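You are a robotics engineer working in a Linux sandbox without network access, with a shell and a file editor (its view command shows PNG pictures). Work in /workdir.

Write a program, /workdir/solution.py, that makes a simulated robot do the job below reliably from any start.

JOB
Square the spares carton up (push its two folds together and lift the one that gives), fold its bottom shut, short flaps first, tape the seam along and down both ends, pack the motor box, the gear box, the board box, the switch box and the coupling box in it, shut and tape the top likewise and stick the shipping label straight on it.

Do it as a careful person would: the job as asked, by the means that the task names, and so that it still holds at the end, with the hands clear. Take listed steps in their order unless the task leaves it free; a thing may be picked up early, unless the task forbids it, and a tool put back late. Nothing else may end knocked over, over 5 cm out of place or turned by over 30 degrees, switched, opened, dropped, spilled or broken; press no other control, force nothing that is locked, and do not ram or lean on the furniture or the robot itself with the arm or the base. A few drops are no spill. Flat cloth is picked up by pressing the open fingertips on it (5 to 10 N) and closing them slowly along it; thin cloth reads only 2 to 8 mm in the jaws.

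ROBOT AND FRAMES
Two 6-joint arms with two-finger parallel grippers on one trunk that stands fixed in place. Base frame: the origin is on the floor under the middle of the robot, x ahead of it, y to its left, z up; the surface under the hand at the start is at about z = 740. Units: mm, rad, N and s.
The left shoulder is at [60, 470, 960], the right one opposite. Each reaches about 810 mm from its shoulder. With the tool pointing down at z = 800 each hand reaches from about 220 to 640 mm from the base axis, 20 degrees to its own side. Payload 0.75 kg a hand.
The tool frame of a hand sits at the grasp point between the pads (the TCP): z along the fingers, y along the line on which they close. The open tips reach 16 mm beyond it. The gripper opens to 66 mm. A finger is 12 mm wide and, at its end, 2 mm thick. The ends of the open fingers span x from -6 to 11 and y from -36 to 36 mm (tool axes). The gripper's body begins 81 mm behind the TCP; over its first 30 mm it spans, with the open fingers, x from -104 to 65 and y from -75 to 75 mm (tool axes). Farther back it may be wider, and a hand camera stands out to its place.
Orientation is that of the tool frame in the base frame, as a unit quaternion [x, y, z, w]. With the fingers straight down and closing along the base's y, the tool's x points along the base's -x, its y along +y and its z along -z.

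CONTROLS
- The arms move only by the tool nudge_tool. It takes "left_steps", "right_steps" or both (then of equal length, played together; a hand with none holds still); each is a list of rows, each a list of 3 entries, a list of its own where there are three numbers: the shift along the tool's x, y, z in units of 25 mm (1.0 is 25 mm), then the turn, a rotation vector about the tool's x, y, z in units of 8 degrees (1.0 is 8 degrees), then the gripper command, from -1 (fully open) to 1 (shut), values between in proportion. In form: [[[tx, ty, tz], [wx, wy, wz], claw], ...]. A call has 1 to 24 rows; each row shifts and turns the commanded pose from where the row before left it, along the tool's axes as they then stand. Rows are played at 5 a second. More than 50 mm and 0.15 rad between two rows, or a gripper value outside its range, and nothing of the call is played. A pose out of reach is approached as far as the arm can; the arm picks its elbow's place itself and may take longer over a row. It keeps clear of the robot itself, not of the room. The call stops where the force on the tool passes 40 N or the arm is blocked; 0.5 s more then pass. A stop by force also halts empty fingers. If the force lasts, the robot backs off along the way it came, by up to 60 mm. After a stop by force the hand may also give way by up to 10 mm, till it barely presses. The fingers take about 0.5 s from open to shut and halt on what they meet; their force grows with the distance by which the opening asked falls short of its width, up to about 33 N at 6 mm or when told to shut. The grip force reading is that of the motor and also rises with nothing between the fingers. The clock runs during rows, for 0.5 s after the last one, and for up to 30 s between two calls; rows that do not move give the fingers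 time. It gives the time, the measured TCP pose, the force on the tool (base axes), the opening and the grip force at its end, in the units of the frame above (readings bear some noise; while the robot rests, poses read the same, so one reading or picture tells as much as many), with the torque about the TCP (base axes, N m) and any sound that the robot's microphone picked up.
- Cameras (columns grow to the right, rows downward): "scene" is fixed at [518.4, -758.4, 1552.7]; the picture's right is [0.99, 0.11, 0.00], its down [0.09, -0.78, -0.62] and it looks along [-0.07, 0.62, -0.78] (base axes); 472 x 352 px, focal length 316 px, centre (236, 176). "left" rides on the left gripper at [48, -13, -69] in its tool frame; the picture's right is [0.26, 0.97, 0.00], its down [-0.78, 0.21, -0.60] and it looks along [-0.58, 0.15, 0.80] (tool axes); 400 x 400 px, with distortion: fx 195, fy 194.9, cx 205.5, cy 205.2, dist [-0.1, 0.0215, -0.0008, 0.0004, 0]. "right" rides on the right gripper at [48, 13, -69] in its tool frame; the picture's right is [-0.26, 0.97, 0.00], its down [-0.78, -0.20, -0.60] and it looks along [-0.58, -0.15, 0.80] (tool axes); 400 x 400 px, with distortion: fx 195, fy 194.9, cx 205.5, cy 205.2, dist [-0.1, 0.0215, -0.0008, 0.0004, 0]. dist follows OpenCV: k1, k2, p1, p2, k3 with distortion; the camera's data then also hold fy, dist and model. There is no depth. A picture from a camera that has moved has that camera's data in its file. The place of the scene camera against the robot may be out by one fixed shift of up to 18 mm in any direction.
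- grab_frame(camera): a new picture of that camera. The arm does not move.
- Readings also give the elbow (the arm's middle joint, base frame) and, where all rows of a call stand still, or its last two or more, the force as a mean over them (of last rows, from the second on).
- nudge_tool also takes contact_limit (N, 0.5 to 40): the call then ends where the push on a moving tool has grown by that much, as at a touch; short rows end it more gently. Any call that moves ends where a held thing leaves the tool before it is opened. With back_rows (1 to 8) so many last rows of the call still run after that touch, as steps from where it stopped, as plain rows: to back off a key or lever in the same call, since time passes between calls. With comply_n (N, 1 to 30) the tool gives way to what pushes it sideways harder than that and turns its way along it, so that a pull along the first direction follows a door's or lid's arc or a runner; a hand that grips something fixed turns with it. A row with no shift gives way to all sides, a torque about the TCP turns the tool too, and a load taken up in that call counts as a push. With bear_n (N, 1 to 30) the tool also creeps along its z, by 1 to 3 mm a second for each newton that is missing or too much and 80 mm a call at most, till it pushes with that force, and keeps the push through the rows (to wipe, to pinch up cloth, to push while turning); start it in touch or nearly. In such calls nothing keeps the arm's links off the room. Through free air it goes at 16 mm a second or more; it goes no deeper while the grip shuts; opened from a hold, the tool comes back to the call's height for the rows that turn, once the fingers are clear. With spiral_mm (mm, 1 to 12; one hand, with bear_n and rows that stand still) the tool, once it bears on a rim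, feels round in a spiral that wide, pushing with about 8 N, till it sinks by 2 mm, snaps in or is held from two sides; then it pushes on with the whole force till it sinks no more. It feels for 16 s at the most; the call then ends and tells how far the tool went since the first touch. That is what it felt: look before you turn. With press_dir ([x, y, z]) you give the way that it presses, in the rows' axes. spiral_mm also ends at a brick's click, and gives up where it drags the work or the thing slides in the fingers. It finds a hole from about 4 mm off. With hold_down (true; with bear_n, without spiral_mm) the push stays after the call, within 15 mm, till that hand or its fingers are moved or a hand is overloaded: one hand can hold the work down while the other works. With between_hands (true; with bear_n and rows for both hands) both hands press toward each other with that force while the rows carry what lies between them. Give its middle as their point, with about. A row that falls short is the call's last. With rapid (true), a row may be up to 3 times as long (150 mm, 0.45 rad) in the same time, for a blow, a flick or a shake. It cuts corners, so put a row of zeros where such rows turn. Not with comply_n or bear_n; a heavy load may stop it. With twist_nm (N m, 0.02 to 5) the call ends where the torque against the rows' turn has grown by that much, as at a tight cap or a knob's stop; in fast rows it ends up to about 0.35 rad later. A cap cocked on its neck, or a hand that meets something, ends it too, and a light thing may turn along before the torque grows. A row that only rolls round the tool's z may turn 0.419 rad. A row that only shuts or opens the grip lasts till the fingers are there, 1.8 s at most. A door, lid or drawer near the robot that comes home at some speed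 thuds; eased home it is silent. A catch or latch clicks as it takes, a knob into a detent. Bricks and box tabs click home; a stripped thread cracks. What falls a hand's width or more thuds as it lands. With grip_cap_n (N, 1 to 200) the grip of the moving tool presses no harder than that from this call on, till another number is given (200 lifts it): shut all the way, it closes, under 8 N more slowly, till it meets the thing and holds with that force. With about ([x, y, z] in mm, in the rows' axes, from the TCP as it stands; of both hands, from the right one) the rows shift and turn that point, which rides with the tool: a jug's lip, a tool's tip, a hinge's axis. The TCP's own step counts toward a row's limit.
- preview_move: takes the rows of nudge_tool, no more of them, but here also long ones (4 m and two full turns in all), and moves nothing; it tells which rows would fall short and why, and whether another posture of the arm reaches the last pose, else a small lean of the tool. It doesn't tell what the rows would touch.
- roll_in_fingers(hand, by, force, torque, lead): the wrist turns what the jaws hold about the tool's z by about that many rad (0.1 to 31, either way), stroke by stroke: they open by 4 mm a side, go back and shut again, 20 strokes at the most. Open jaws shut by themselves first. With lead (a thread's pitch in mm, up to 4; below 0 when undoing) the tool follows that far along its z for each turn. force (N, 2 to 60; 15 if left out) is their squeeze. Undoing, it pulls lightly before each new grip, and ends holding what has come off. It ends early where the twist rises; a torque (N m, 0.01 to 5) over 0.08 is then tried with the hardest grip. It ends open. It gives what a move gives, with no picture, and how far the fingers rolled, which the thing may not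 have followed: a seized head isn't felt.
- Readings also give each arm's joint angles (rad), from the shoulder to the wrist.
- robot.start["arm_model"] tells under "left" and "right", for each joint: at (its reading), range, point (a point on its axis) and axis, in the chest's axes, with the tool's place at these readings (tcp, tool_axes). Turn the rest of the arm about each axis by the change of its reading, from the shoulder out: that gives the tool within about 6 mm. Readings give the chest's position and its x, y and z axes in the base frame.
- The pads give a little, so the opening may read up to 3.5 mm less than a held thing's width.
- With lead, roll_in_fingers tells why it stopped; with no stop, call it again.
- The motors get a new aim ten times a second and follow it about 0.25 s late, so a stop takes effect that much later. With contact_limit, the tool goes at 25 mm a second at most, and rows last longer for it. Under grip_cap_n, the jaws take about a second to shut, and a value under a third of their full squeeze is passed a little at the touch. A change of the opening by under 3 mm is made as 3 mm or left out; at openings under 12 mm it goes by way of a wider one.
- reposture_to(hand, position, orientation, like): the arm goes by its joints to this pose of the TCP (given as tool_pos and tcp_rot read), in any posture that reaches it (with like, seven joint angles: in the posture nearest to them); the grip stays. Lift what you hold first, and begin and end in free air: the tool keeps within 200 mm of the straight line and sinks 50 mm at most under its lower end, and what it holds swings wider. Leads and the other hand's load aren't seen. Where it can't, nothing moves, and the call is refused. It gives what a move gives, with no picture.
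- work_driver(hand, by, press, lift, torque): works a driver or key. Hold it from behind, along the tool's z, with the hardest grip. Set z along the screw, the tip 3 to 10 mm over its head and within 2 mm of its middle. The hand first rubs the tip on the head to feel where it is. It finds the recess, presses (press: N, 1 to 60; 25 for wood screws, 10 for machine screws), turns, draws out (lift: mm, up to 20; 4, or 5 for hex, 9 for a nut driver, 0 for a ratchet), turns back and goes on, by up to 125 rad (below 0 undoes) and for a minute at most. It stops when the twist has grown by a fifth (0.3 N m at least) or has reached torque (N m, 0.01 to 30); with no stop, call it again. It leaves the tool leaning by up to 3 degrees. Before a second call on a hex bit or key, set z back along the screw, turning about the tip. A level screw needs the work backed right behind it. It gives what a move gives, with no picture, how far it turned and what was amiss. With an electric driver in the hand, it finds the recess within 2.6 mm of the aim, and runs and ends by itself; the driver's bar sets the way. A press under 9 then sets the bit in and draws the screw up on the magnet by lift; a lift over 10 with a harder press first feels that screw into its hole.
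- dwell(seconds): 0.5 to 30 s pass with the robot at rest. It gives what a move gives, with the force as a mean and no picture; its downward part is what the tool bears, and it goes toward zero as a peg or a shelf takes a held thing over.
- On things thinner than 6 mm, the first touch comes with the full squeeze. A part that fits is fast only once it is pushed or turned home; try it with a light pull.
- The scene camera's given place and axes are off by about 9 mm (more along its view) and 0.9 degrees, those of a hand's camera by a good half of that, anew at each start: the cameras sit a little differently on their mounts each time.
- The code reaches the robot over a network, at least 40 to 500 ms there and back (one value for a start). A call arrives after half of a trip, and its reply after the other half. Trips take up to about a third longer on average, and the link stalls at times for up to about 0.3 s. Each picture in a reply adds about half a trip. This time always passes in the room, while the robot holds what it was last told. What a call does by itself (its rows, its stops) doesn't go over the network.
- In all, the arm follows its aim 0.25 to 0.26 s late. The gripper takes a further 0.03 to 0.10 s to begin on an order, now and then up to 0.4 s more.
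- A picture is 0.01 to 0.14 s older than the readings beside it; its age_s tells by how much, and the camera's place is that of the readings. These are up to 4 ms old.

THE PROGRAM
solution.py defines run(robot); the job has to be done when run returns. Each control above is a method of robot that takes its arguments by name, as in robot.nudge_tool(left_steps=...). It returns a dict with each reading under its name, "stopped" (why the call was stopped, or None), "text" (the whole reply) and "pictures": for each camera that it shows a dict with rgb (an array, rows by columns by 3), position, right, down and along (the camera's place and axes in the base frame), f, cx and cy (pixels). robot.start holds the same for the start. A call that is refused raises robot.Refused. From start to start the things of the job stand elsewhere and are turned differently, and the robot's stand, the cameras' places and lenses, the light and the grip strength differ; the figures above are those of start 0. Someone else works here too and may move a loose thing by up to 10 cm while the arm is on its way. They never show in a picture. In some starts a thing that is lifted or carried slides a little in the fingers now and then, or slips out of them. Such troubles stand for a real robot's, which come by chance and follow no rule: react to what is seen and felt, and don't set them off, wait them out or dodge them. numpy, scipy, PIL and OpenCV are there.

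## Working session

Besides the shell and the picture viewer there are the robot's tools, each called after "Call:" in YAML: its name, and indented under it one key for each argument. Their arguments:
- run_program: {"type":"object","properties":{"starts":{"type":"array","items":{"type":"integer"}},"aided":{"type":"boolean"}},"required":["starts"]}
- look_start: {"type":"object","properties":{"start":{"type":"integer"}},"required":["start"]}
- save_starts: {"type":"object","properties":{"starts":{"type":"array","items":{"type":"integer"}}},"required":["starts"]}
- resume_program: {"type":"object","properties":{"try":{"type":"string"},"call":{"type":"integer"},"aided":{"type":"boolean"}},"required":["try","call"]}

Start 0 reads:
time: 0.0
left_tool_pos: [351.4, 24.1, 985.8]
left_tcp_rot: [0.003, 1.0, 0.011, -0.007]
left_contact_force: [0.5, -0.6, 0.4]
left_torque: [-0.03, 0.01, -0.01]
left_finger_gap: 66.1
left_grasp_force: 0.0
left_joint angles: [0.991, 0.707, 0.0, 0.745, 0.002, 1.716, 0.984]
left_elbow: [191.1, 269.1, 1150.2]
right_tool_pos: [342.1, -238.9, 976.3]
right_tcp_rot: [-0.003, 1.0, -0.006, -0.008]
right_contact_force: [-0.3, 0.3, -0.2]
right_torque: [0.02, -0.02, -0.02]
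right_finger_gap: 66.1
right_grasp_force: 0.0
right_joint angles: [0.686, 0.066, 0.0, 1.772, 0.0, 1.323, 0.681]
right_elbow: [122.2, -420.2, 1255.0]
chest position: [0.2, 0.2, 960.0]
chest axes: [[1.0, 0.0004, 0.0], [-0.0004, 1.0, 0.0], [0.0, 0.0, 1.0]]
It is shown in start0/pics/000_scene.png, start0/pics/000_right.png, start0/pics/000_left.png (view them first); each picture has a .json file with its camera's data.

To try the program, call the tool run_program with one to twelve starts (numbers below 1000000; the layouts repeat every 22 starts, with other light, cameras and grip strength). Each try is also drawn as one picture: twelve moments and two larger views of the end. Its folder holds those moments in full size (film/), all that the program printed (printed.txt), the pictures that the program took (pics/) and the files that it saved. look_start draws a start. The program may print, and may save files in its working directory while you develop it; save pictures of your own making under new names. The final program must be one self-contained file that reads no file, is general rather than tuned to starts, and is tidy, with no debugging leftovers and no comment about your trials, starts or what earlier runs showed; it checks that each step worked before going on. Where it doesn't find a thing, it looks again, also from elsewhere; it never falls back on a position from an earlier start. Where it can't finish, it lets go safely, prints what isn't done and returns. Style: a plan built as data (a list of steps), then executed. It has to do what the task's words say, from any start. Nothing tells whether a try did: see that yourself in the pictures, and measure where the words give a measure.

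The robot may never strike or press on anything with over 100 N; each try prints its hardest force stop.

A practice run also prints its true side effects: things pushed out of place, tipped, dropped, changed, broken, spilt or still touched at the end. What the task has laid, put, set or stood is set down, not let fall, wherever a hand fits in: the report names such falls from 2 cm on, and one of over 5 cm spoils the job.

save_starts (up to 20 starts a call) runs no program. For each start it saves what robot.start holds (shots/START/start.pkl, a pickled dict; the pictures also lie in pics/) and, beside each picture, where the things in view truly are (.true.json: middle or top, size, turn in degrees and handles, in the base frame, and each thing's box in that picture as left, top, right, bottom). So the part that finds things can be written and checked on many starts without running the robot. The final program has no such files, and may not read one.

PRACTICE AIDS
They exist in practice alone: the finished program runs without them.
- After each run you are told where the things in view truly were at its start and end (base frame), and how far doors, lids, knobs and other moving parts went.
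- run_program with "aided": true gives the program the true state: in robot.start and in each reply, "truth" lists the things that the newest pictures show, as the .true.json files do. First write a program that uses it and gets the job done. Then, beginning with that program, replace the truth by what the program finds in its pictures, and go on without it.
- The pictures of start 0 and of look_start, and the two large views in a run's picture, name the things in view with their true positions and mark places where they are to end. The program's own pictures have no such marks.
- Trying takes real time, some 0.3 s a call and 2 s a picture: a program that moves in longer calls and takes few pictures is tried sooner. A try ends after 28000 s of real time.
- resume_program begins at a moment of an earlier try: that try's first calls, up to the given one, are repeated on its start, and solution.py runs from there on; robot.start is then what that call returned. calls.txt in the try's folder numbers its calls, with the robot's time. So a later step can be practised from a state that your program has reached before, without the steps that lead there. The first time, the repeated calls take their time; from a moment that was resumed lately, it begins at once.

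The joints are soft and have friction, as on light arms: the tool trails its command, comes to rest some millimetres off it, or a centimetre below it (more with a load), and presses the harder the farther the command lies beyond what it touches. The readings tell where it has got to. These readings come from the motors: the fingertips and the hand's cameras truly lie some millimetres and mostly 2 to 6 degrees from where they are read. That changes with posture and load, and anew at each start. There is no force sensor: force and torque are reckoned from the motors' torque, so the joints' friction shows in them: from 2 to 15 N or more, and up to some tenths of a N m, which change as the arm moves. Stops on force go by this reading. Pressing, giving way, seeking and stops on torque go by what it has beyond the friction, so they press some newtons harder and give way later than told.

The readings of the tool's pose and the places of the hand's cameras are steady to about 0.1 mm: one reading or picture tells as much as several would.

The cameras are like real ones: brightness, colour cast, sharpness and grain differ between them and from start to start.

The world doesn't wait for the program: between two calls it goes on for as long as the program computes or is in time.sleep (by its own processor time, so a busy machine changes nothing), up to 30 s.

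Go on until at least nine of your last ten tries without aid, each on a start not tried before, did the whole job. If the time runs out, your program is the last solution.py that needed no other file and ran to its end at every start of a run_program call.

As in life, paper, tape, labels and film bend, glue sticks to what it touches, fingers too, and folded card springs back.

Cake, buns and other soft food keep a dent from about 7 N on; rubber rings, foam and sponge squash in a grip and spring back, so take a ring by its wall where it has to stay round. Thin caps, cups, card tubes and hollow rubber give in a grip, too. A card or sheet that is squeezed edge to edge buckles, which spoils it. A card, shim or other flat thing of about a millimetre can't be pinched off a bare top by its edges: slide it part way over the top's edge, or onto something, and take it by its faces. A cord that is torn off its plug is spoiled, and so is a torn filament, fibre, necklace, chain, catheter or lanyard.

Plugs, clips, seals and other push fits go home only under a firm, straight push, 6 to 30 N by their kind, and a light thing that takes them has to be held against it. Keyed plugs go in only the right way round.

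```bash
cd /workdir; ls -laR . | head -50; cat start0/pics/*.json; nproc; free -g; python3 -c "import numpy, scipy, cv2, PIL; print(numpy.__version__, scipy.__version__, cv2.__version__, PIL.__version__)"
```

```text
.:
total 16
drwxr-xr-x  4 agent agent 4096 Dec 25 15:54 .
drwxr-xr-x 22 root  root  4096 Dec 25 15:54 ..
drwxr-xr-x  2 agent agent 4096 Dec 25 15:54 pics
drwxr-xr-x  3 agent agent 4096 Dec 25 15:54 start0

./pics:
total 8
drwxr-xr-x 2 agent agent 4096 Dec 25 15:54 .
drwxr-xr-x 4 agent agent 4096 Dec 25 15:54 ..

./start0:
total 12
drwxr-xr-x 3 agent agent 4096 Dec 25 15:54 .
drwxr-xr-x 4 agent agent 4096 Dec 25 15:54 ..
drwxr-xr-x 2 agent agent 4096 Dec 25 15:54 pics

./start0/pics:
total 796
drwxr-xr-x 2 agent agent   4096 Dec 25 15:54 .
drwxr-xr-x 3 agent agent   4096 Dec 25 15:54 ..
-rw-r--r-- 1 agent agent    270 Jan  1  1970 000_left.json
-rw-r--r-- 1 agent agent 249667 Jan  1  1970 000_left.png
-rw-r--r-- 1 agent agent    273 Jan  1  1970 000_right.json
-rw-r--r-- 1 agent agent 252089 Jan  1  1970 000_right.png
-rw-r--r-- 1 agent agent    196 Jan  1  1970 000_scene.json
-rw-r--r-- 1 agent agent 286729 Jan  1  1970 000_scene.png
{"position": [305.0, 9.7, 1055.1], "right": [-0.2487, 0.9683, 0.0233], "down": [0.7864, 0.1879, 0.5884], "along": [0.5654, 0.1648, -0.8081], "f": 195.0, "cx": 205.5, "cy": 205.2, "fy": 194.9, "dist": [-0.1, 0.0215, -0.0008, 0.0004, 0], "model": "radial", "age_s": 0.024}{"position": [295.5, -224.1, 1046.5], "right": [0.2513, 0.9677, -0.0173], "down": [0.7868, -0.1938, 0.586], "along": [0.5638, -0.1609, -0.8101], "f": 195.0, "cx": 205.5, "cy": 205.2, "fy": 194.9, "dist": [-0.1, 0.0215, -0.0008, 0.0004, 0], "model": "radial", "age_s": 0.04}{"position": [518.4, -758.4, 1552.7], "right": [0.9936, 0.1133, 0.0], "down": [0.0889, -0.7791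, -0.6205], "along": [-0.0703, 0.6165, -0.7842], "f": 316.3, "cx": 236.0, "cy": 176.0, "age_s": 0.021}2
               total        used        free      shared  buff/cache   available
Mem:               3           0           3           0           0           3
Swap:              0           0           0
2.3.5 1.16.1 4.12.0 12.3.0
```

View /workdir/start0/pics/000_scene.png

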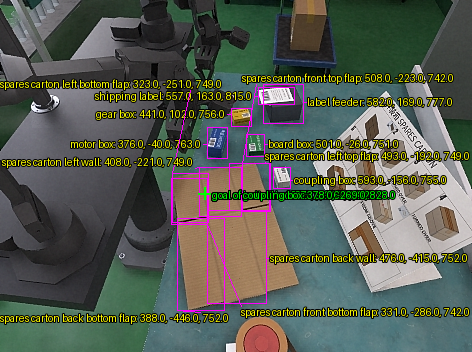

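View /workdir/start0/pics/000_right.png

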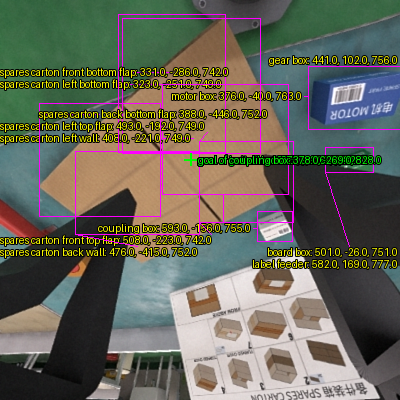

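View /workdir/start0/pics/000_left.png

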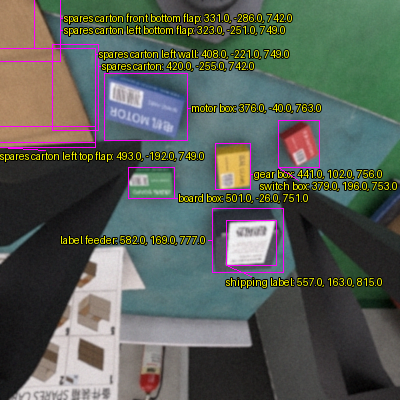

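Call:
save_starts:
  starts: [0,1,2,3,4,5,6,7,8,9,10,11,12,13,14,15,16,17,18,19]

```text
shots/0: start.pkl, pics/000_scene.true.json, pics/000_right.true.json, pics/000_left.true.json
shots/1: start.pkl, pics/000_scene.true.json, pics/000_right.true.json, pics/000_left.true.json
shots/2: start.pkl, pics/000_scene.true.json, pics/000_right.true.json, pics/000_left.true.json
shots/3: start.pkl, pics/000_scene.true.json, pics/000_right.true.json, pics/000_left.true.json
shots/4: start.pkl, pics/000_scene.true.json, pics/000_right.true.json, pics/000_left.true.json
shots/5: start.pkl, pics/000_scene.true.json, pics/000_right.true.json, pics/000_left.true.json
shots/6: start.pkl, pics/000_scene.true.json, pics/000_right.true.json, pics/000_left.true.json
shots/7: start.pkl, pics/000_scene.true.json, pics/000_right.true.json, pics/000_left.true.json
shots/8: start.pkl, pics/000_scene.true.json, pics/000_right.true.json, pics/000_left.true.json
shots/9: start.pkl, pics/000_scene.true.json, pics/000_right.true.json, pics/000_left.true.json
shots/10: start.pkl, pics/000_scene.true.json, pics/000_right.true.json, pics/000_left.true.json
shots/11: start.pkl, pics/000_scene.true.json, pics/000_right.true.json, pics/000_left.true.json
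shots/12: start.pkl, pics/000_scene.true.json, pics/000_right.true.json, pics/000_left.true.json
shots/13: start.pkl, pics/000_scene.true.json, pics/000_right.true.json, pics/000_left.true.json
shots/14: start.pkl, pics/000_scene.true.json, pics/000_right.true.json, pics/000_left.true.json
shots/15: start.pkl, pics/000_scene.true.json, pics/000_right.true.json, pics/000_left.true.json
shots/16: start.pkl, pics/000_scene.true.json, pics/000_right.true.json, pics/000_left.true.json
shots/17: start.pkl, pics/000_scene.true.json, pics/000_right.true.json, pics/000_left.true.json
shots/18: start.pkl, pics/000_scene.true.json, pics/000_right.true.json, pics/000_left.true.json
shots/19: start.pkl, pics/000_scene.true.json, pics/000_right.true.json, pics/000_left.true.json
```

```bash
cd /workdir; ls shots/0 shots/0/pics; python3 -c "
import json
for c in ['scene','right','left']:
    d=json.load(open(f'shots/0/pics/000_{c}.true.json'))
    print(c, type(d))
    for x in (d if isinstance(d,list) else d.items()): print('  ',x)
"
python3 -c "
import pickle
d=pickle.load(open('shots/0/start.pkl','rb'))
for k,v in d.items():
    if k=='pictures':
        for c,p in v.items(): print(c,{a:(b if a!='rgb' else b.shape) for a,b in p.items()})
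    else: print(k,':',v)
"
```

```text
shots/0:
pics
start.pkl

shots/0/pics:
000_left.json
000_left.png
000_left.true.json
000_right.json
000_right.png
000_right.true.json
000_scene.json
000_scene.png
000_scene.true.json
scene <class 'dict'>
   ('time_s', 0.0)
   ('things', [{'name': 'spares carton', 'centre': [420.0, -255.0, 742.0], 'size': [240.0, 101.0, 4.0], 'yaw': -71.0, 'tilt': 0, 'foot_top_z': [740.0, 743.0]}, {'name': 'motor box', 'centre': [376.0, -40.0, 763.0], 'size': [92.0, 48.0, 46.0], 'yaw': -94.0, 'tilt': 0, 'foot_top_z': [740.0, 786.0], 'box': [207, 127, 227, 158]}, {'name': 'spares carton inside', 'top': [378.0, -269.0, 828.0], 'size': [228.0, 158.0], 'yaw': -71.0}, {'name': 'gear box', 'centre': [441.0, 102.0, 756.0], 'size': [62.0, 50.0, 32.0], 'yaw': 21.0, 'tilt': 0, 'foot_top_z': [740.0, 772.0], 'box': [231, 108, 251, 126]}, {'name': 'board box', 'centre': [501.0, -26.0, 751.0], 'size': [75.0, 50.0, 22.0], 'yaw': -78.0, 'tilt': 0, 'foot_top_z': [740.0, 762.0], 'box': [246, 134, 264, 156]}, {'name': 'switch box', 'centre': [379.0, 196.0, 753.0], 'size': [56.0, 40.0, 26.0], 'yaw': 48.0, 'tilt': 0, 'foot_top_z': [740.0, 766.0]}, {'name': 'coupling box', 'centre': [593.0, -156.0, 755.0], 'size': [56.0, 38.0, 30.0], 'yaw': 106.0, 'tilt': 0, 'foot_top_z': [740.0, 770.0], 'box': [273, 167, 290, 188]}, {'name': 'shipping label', 'centre': [557.0, 163.0, 815.0], 'size': [76.0, 114.0, 0.0], 'yaw': -75.0, 'tilt': 0, 'foot_top_z': [814.0, 816.0], 'box': [258, 87, 294, 104]}, {'name': 'spares carton left bottom flap', 'centre': [323.0, -251.0, 749.0], 'handles': [[300.0, -289.0, 750.0]], 'moves': 'turns', 'axis': [0.33, -0.94, 0.03], 'pivot': [364.0, -237.0, 749.0], 'now': 0.0, 'shut_open': [90.0, 0.0], 'box': [172, 173, 208, 222]}, {'name': 'spares carton left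 wall', 'centre': [408.0, -221.0, 749.0], 'moves': 'turns', 'axis': [-0.94, -0.33, 0.0], 'pivot': [436.0, -302.0, 750.0], 'now': 2.0, 'shut_open': [90.0, 0.0], 'box': [199, 167, 241, 216]}, {'name': 'spares carton front bottom flap', 'centre': [331.0, -286.0, 742.0], 'handles': [[285.0, -261.0, 742.0]], 'moves': 'turns', 'axis': [-0.33, 0.94, 0.0], 'pivot': [372.0, -271.0, 742.0], 'now': 0.0, 'shut_open': [90.0, 0.0], 'box': [171, 178, 207, 224]}, {'name': 'spares carton left top flap', 'centre': [493.0, -192.0, 749.0], 'handles': [[526.0, -180.0, 749.0]], 'moves': 'turns', 'axis': [-0.33, 0.94, -0.03], 'pivot': [452.0, -206.0, 749.0], 'now': 0.0, 'shut_open': [90.0, 0.0], 'box': [229, 163, 269, 210]}, {'name': 'spares carton front top flap', 'centre': [508.0, -223.0, 742.0], 'handles': [[541.0, -212.0, 742.0]], 'moves': 'turns', 'axis': [0.33, -0.94, 0.0], 'pivot': [467.0, -238.0, 742.0], 'now': 0.0, 'shut_open': [90.0, 0.0], 'box': [242, 163, 270, 211]}, {'name': 'spares carton back bottom flap', 'centre': [388.0, -446.0, 752.0], 'handles': [[368.0, -494.0, 752.0]], 'moves': 'turns', 'axis': [0.33, -0.94, 0.0], 'pivot': [428.0, -432.0, 752.0], 'now': 0.0, 'shut_open': [90.0, 0.0], 'box': [177, 218, 224, 310]}, {'name': 'spares carton back wall', 'centre': [476.0, -415.0, 752.0], 'moves': 'turns', 'axis': [-0.94, -0.33, 0.0], 'pivot': [516.0, -528.0, 750.0], 'now': 178.0, 'shut_open': [90.0, 0.0], 'box': [207, 210, 266, 303]}, {'name': 'label feeder', 'centre': [582.0, 169.0, 777.0], 'size': [120.0, 118.0, 75.0], 'yaw': -75.0, 'tilt': 0, 'foot_top_z': [740.0, 815.0], 'box': [263, 84, 303, 123]}])
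right <class 'dict'>
   ('time_s', 0.0)
   ('things', [{'name': 'spares carton', 'centre': [420.0, -255.0, 742.0], 'size': [240.0, 101.0, 4.0], 'yaw': -71.0, 'tilt': 0, 'foot_top_z': [740.0, 743.0]}, {'name': 'motor box', 'centre': [376.0, -40.0, 763.0], 'size': [92.0, 48.0, 46.0], 'yaw': -94.0, 'tilt': 0, 'foot_top_z': [740.0, 786.0], 'box': [308, 66, 411, 129]}, {'name': 'spares carton inside', 'top': [378.0, -269.0, 828.0], 'size': [228.0, 158.0], 'yaw': -71.0}, {'name': 'gear box', 'centre': [441.0, 102.0, 756.0], 'size': [62.0, 50.0, 32.0], 'yaw': 21.0, 'tilt': 0, 'foot_top_z': [740.0, 772.0], 'box': [411, 108, 416, 145]}, {'name': 'board box', 'centre': [501.0, -26.0, 751.0], 'size': [75.0, 50.0, 22.0], 'yaw': -78.0, 'tilt': 0, 'foot_top_z': [740.0, 762.0], 'box': [325, 147, 373, 172]}, {'name': 'switch box', 'centre': [379.0, 196.0, 753.0], 'size': [56.0, 40.0, 26.0], 'yaw': 48.0, 'tilt': 0, 'foot_top_z': [740.0, 766.0]}, {'name': 'coupling box', 'centre': [593.0, -156.0, 755.0], 'size': [56.0, 38.0, 30.0], 'yaw': 106.0, 'tilt': 0, 'foot_top_z': [740.0, 770.0], 'box': [257, 211, 292, 241]}, {'name': 'shipping label', 'centre': [557.0, 163.0, 815.0], 'size': [76.0, 114.0, 0.0], 'yaw': -75.0, 'tilt': 0, 'foot_top_z': [814.0, 816.0]}, {'name': 'spares carton left bottom flap', 'centre': [323.0, -251.0, 749.0], 'handles': [[300.0, -289.0, 750.0]], 'moves': 'turns', 'axis': [0.33, -0.94, 0.03], 'pivot': [364.0, -237.0, 749.0], 'now': 0.0, 'shut_open': [90.0, 0.0], 'box': [122, 18, 260, 153]}, {'name': 'spares carton left wall', 'centre': [408.0, -221.0, 749.0], 'moves': 'turns', 'axis': [-0.94, -0.33, 0.0], 'pivot': [436.0, -302.0, 750.0], 'now': 2.0, 'shut_open': [90.0, 0.0], 'box': [162, 84, 288, 194]}, {'name': 'spares carton front bottom flap', 'centre': [331.0, -286.0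, 742.0], 'handles': [[285.0, -261.0, 742.0]], 'moves': 'turns', 'axis': [-0.33, 0.94, 0.0], 'pivot': [372.0, -271.0, 742.0], 'now': 0.0, 'shut_open': [90.0, 0.0], 'box': [118, 14, 225, 152]}, {'name': 'spares carton left top flap', 'centre': [493.0, -192.0, 749.0], 'handles': [[526.0, -180.0, 749.0]], 'moves': 'turns', 'axis': [-0.33, 0.94, -0.03], 'pivot': [452.0, -206.0, 749.0], 'now': 0.0, 'shut_open': [90.0, 0.0], 'box': [199, 141, 293, 222]}, {'name': 'spares carton front top flap', 'centre': [508.0, -223.0, 742.0], 'handles': [[541.0, -212.0, 742.0]], 'moves': 'turns', 'axis': [0.33, -0.94, 0.0], 'pivot': [467.0, -238.0, 742.0], 'now': 0.0, 'shut_open': [90.0, 0.0], 'box': [199, 194, 223, 222]}, {'name': 'spares carton back bottom flap', 'centre': [388.0, -446.0, 752.0], 'handles': [[368.0, -494.0, 752.0]], 'moves': 'turns', 'axis': [0.33, -0.94, 0.0], 'pivot': [428.0, -432.0, 752.0], 'now': 0.0, 'shut_open': [90.0, 0.0], 'box': [39, 103, 160, 216]}, {'name': 'spares carton back wall', 'centre': [476.0, -415.0, 752.0], 'moves': 'turns', 'axis': [-0.94, -0.33, 0.0], 'pivot': [516.0, -528.0, 750.0], 'now': 178.0, 'shut_open': [90.0, 0.0], 'box': [75, 151, 199, 234]}, {'name': 'label feeder', 'centre': [582.0, 169.0, 777.0], 'size': [120.0, 118.0, 75.0], 'yaw': -75.0, 'tilt': 0, 'foot_top_z': [740.0, 815.0], 'box': [406, 172, 417, 180]}])
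left <class 'dict'>
   ('time_s', 0.0)
   ('things', [{'name': 'spares carton', 'centre': [420.0, -255.0, 742.0], 'size': [240.0, 101.0, 4.0], 'yaw': -71.0, 'tilt': 0, 'foot_top_z': [740.0, 743.0], 'box': [52, 44, 98, 130]}, {'name': 'motor box', 'centre': [376.0, -40.0, 763.0], 'size': [92.0, 48.0, 46.0], 'yaw': -94.0, 'tilt': 0, 'foot_top_z': [740.0, 786.0], 'box': [104, 73, 187, 140]}, {'name': 'spares carton inside', 'top': [378.0, -269.0, 828.0], 'size': [228.0, 158.0], 'yaw': -71.0}, {'name': 'gear box', 'centre': [441.0, 102.0, 756.0], 'size': [62.0, 50.0, 32.0], 'yaw': 21.0, 'tilt': 0, 'foot_top_z': [740.0, 772.0], 'box': [215, 143, 250, 189]}, {'name': 'board box', 'centre': [501.0, -26.0, 751.0], 'size': [75.0, 50.0, 22.0], 'yaw': -78.0, 'tilt': 0, 'foot_top_z': [740.0, 762.0], 'box': [128, 167, 174, 198]}, {'name': 'switch box', 'centre': [379.0, 196.0, 753.0], 'size': [56.0, 40.0, 26.0], 'yaw': 48.0, 'tilt': 0, 'foot_top_z': [740.0, 766.0], 'box': [278, 120, 319, 167]}, {'name': 'coupling box', 'centre': [593.0, -156.0, 755.0], 'size': [56.0, 38.0, 30.0], 'yaw': 106.0, 'tilt': 0, 'foot_top_z': [740.0, 770.0]}, {'name': 'shipping label', 'centre': [557.0, 163.0, 815.0], 'size': [76.0, 114.0, 0.0], 'yaw': -75.0, 'tilt': 0, 'foot_top_z': [814.0, 816.0], 'box': [226, 220, 276, 265]}, {'name': 'spares carton left bottom flap', 'centre': [323.0, -251.0, 749.0], 'handles': [[300.0, -289.0, 750.0]], 'moves': 'turns', 'axis': [0.33, -0.94, 0.03], 'pivot': [364.0, -237.0, 749.0], 'now': 0.0, 'shut_open': [90.0, 0.0], 'box': [-4, -5, 60, 61]}, {'name': 'spares carton left wall', 'centre': [408.0, -221.0, 749.0], 'moves': 'turns', 'axis': [-0.94, -0.33, 0.0], 'pivot': [436.0, -302.0, 750.0], 'now': 2.0, 'shut_open': [90.0, 0.0], 'box': [-5, 48, 95, 142]}, {'name': 'spares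 carton front bottom flap', 'centre': [331.0, -286.0, 742.0], 'handles': [[285.0, -261.0, 742.0]], 'moves': 'turns', 'axis': [-0.33, 0.94, 0.0], 'pivot': [372.0, -271.0, 742.0], 'now': 0.0, 'shut_open': [90.0, 0.0], 'box': [34, -3, 60, 48]}, {'name': 'spares carton left top flap', 'centre': [493.0, -192.0, 749.0], 'handles': [[526.0, -180.0, 749.0]], 'moves': 'turns', 'axis': [-0.33, 0.94, -0.03], 'pivot': [452.0, -206.0, 749.0], 'now': 0.0, 'shut_open': [90.0, 0.0], 'box': [-5, 126, 95, 147]}, {'name': 'spares carton front top flap', 'centre': [508.0, -223.0, 742.0], 'handles': [[541.0, -212.0, 742.0]], 'moves': 'turns', 'axis': [0.33, -0.94, 0.0], 'pivot': [467.0, -238.0, 742.0], 'now': 0.0, 'shut_open': [90.0, 0.0]}, {'name': 'spares carton back bottom flap', 'centre': [388.0, -446.0, 752.0], 'handles': [[368.0, -494.0, 752.0]], 'moves': 'turns', 'axis': [0.33, -0.94, 0.0], 'pivot': [428.0, -432.0, 752.0], 'now': 0.0, 'shut_open': [90.0, 0.0]}, {'name': 'spares carton back wall', 'centre': [476.0, -415.0, 752.0], 'moves': 'turns', 'axis': [-0.94, -0.33, 0.0], 'pivot': [516.0, -528.0, 750.0], 'now': 178.0, 'shut_open': [90.0, 0.0]}, {'name': 'label feeder', 'centre': [582.0, 169.0, 777.0], 'size': [120.0, 118.0, 75.0], 'yaw': -75.0, 'tilt': 0, 'foot_top_z': [740.0, 815.0], 'box': [212, 208, 283, 272]}])
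stopped : None
text : time: 0.0
left_tool_pos: [351.4, 24.1, 985.8]
left_tcp_rot: [0.003, 1.0, 0.011, -0.007]
left_contact_force: [0.5, -0.6, 0.4]
left_torque: [-0.03, 0.01, -0.01]
left_finger_gap: 66.1
left_grasp_force: 0.0
left_joint angles: [0.991, 0.707, 0.0, 0.745, 0.002, 1.716, 0.984]
left_elbow: [191.1, 269.1, 1150.2]
right_tool_pos: [342.1, -238.9, 976.3]
right_tcp_rot: [-0.003, 1.0, -0.006, -0.008]
right_contact_force: [-0.3, 0.3, -0.2]
right_torque: [0.02, -0.02, -0.02]
right_finger_gap: 66.1
right_grasp_force: 0.0
right_joint angles: [0.686, 0.066, 0.0, 1.772, 0.0, 1.323, 0.681]
right_elbow: [122.2, -420.2, 1255.0]
chest position: [0.2, 0.2, 960.0]
chest axes: [[1.0, 0.0004, 0.0], [-0.0004, 1.0, 0.0], [0.0, 0.0, 1.0]]
time : 0.0
left_tool_pos : [351.4, 24.1, 985.8]
left_tcp_rot : [0.003, 1.0, 0.011, -0.007]
left_contact_force : [0.5, -0.6, 0.4]
left_torque : [-0.03, 0.01, -0.01]
left_finger_gap : 66.1
left_grasp_force : 0.0
left_joint angles : [0.991, 0.707, 0.0, 0.745, 0.002, 1.716, 0.984]
left_elbow : [191.1, 269.1, 1150.2]
right_tool_pos : [342.1, -238.9, 976.3]
right_tcp_rot : [-0.003, 1.0, -0.006, -0.008]
right_contact_force : [-0.3, 0.3, -0.2]
right_torque : [0.02, -0.02, -0.02]
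right_finger_gap : 66.1
right_grasp_force : 0.0
right_joint angles : [0.686, 0.066, 0.0, 1.772, 0.0, 1.323, 0.681]
right_elbow : [122.2, -420.2, 1255.0]
chest position : [0.2, 0.2, 960.0]
chest axes : [[1.0, 0.0004, 0.0], [-0.0004, 1.0, 0.0], [0.0, 0.0, 1.0]]
scene {'position': array([ 518.4, -758.4, 1552.7]), 'right': array([0.9936, 0.1133, 0.    ]), 'down': array([ 0.0889, -0.7791, -0.6205]), 'along': array([-0.0703,  0.6165, -0.7842]), 'f': 316.3, 'cx': 236.0, 'cy': 176.0, 'age_s': 0.021, 'rgb': (352, 472, 3)}
right {'position': array([ 295.5, -224.1, 1046.5]), 'right': array([ 0.2513,  0.9677, -0.0173]), 'down': array([ 0.7868, -0.1938,  0.586 ]), 'along': array([ 0.5638, -0.1609, -0.8101]), 'f': 195.0, 'cx': 205.5, 'cy': 205.2, 'fy': 194.9, 'dist': array([-0.1   ,  0.0215, -0.0008,  0.0004,  0.    ]), 'model': 'radial', 'age_s': 0.04, 'rgb': (400, 400, 3)}
left {'position': array([ 305. ,    9.7, 1055.1]), 'right': array([-0.2487,  0.9683,  0.0233]), 'down': array([0.7864, 0.1879, 0.5884]), 'along': array([ 0.5654,  0.1648, -0.8081]), 'f': 195.0, 'cx': 205.5, 'cy': 205.2, 'fy': 194.9, 'dist': array([-0.1   ,  0.0215, -0.0008,  0.0004,  0.    ]), 'model': 'radial', 'age_s': 0.024, 'rgb': (400, 400, 3)}
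arm_model : {'left': {'at': [0.99205, 0.70633, 0.0, 0.74456, 0.00105, 1.71653, 0.98454], 'range': [[-3.05433, 3.05433], [-1.81514, 1.22173], [0.0, 0.0], [0.03491, 3.10669], [-3.05433, 3.05433], [-1.8326, 2.19911], [-3.05433, 3.05433]], 'point': [[60.0, 470.0, -48.1], [60.0, 470.0, 0.0], [60.0, 470.0, 0.0], [191.3, 269.1, 189.6], [299.9, 102.8, 213.5], [354.2, 19.7, 225.5], [352.6, 21.9, 120.8]], 'axis': [[0.0, 0.0, -1.0], [0.8372, 0.547, 0.0], [0.0, 0.0, 0.0], [0.8372, 0.547, 0.0], [-0.543, 0.8312, -0.1197], [0.8372, 0.5468, -0.001], [0.0149, -0.021, 0.9997]], 'slides': [False, False, False, False, False, False, False], 'tcp': [351.3, 23.9, 25.8], 'tool_axes': [[-0.9999, 0.0067, 0.0143], [0.007, 0.9998, 0.0209], [-0.0141, 0.021, -0.9997]]}, 'right': {'at': [0.68626, 0.06632, 0.0, 1.77221, 0.00052, 1.32366, 0.68015], 'range': [[-3.05433, 3.05433], [-1.81514, 1.22173], [0.0, 0.0], [0.03491, 3.10669], [-3.05433, 3.05433], [-1.8326, 2.19911], [-3.05433, 3.05433]], 'point': [[60.0, -470.0, -48.0], [60.0, -470.0, 0.0], [60.0, -470.0, 0.0], [121.3, -419.7, 295.4], [270.5, -297.5, 242.5], [345.1, -236.4, 216.0], [343.4, -237.7, 111.3]], 'axis': [[0.0, 0.0, 1.0], [-0.6337, 0.7736, 0.0], [0.0, 0.0, 0.0], [-0.6337, 0.7736, 0.0], [0.746, 0.6111, -0.2646], [-0.6336, 0.7736, 0.0005], [-0.0163, -0.0128, -0.9998]], 'slides': [False, False, False, False, False, False, False], 'tcp': [342.0, -239.0, 16.3], 'tool_axes': [[-0.9999, -0.0052, 0.0156], [-0.0054, 0.9999, -0.0127], [-0.0155, -0.0128, -0.9998]]}}
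```

Call:
save_starts:
  starts: [20,21,22,23,24,25,26,27,28,29,30,31,32,33,34,35,36,37,38,39]

```text
shots/20: start.pkl, pics/000_scene.true.json, pics/000_right.true.json, pics/000_left.true.json
shots/21: start.pkl, pics/000_scene.true.json, pics/000_right.true.json, pics/000_left.true.json
shots/22: start.pkl, pics/000_scene.true.json, pics/000_right.true.json, pics/000_left.true.json
shots/23: start.pkl, pics/000_scene.true.json, pics/000_right.true.json, pics/000_left.true.json
shots/24: start.pkl, pics/000_scene.true.json, pics/000_right.true.json, pics/000_left.true.json
shots/25: start.pkl, pics/000_scene.true.json, pics/000_right.true.json, pics/000_left.true.json
shots/26: start.pkl, pics/000_scene.true.json, pics/000_right.true.json, pics/000_left.true.json
shots/27: start.pkl, pics/000_scene.true.json, pics/000_right.true.json, pics/000_left.true.json
shots/28: start.pkl, pics/000_scene.true.json, pics/000_right.true.json, pics/000_left.true.json
shots/29: start.pkl, pics/000_scene.true.json, pics/000_right.true.json, pics/000_left.true.json
shots/30: start.pkl, pics/000_scene.true.json, pics/000_right.true.json, pics/000_left.true.json
shots/31: start.pkl, pics/000_scene.true.json, pics/000_right.true.json, pics/000_left.true.json
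shots/32: start.pkl, pics/000_scene.true.json, pics/000_right.true.json, pics/000_left.true.json
shots/33: start.pkl, pics/000_scene.true.json, pics/000_right.true.json, pics/000_left.true.json
shots/34: start.pkl, pics/000_scene.true.json, pics/000_right.true.json, pics/000_left.true.json
shots/35: start.pkl, pics/000_scene.true.json, pics/000_right.true.json, pics/000_left.true.json
shots/36: start.pkl, pics/000_scene.true.json, pics/000_right.true.json, pics/000_left.true.json
shots/37: start.pkl, pics/000_scene.true.json, pics/000_right.true.json, pics/000_left.true.json
shots/38: start.pkl, pics/000_scene.true.json, pics/000_right.true.json, pics/000_left.true.json
shots/39: start.pkl, pics/000_scene.true.json, pics/000_right.true.json, pics/000_left.true.json
```

```bash
cd /workdir; mkdir -p v tools; cat > tools/mont.py <<'E'
import sys,pickle,numpy as np,cv2
from PIL import Image
def mont(ims,cols,scale=1):
    ims=[cv2.resize(i,None,fx=scale,fy=scale,interpolation=cv2.INTER_CUBIC) if scale!=1 else i for i in ims]
    h=max(i.shape[0] for i in ims);w=max(i.shape[1] for i in ims)
    rows=(len(ims)+cols-1)//cols
    o=np.zeros((rows*h,cols*w,3),np.uint8)
    for k,i in enumerate(ims):
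        r,c=divmod(k,cols);o[r*h:r*h+i.shape[0],c*w:c*w+i.shape[1]]=i
    return o
E
python3 - <<'E'
import sys;sys.path.insert(0,'tools')
from mont import *
S=[pickle.load(open(f'shots/{i}/start.pkl','rb')) for i in range(40)]
Image.fromarray(mont([S[0]['pictures']['scene']['rgb']],1,3)).save('v/a.png')
Image.fromarray(mont([s['pictures']['scene']['rgb'] for s in S[:12]],4,1)).save('v/b.png')
Image.fromarray(mont([s['pictures']['scene']['rgb'] for s in S[12:24]],4,1)).save('v/c.png')
E
```

```text
(no output)
```

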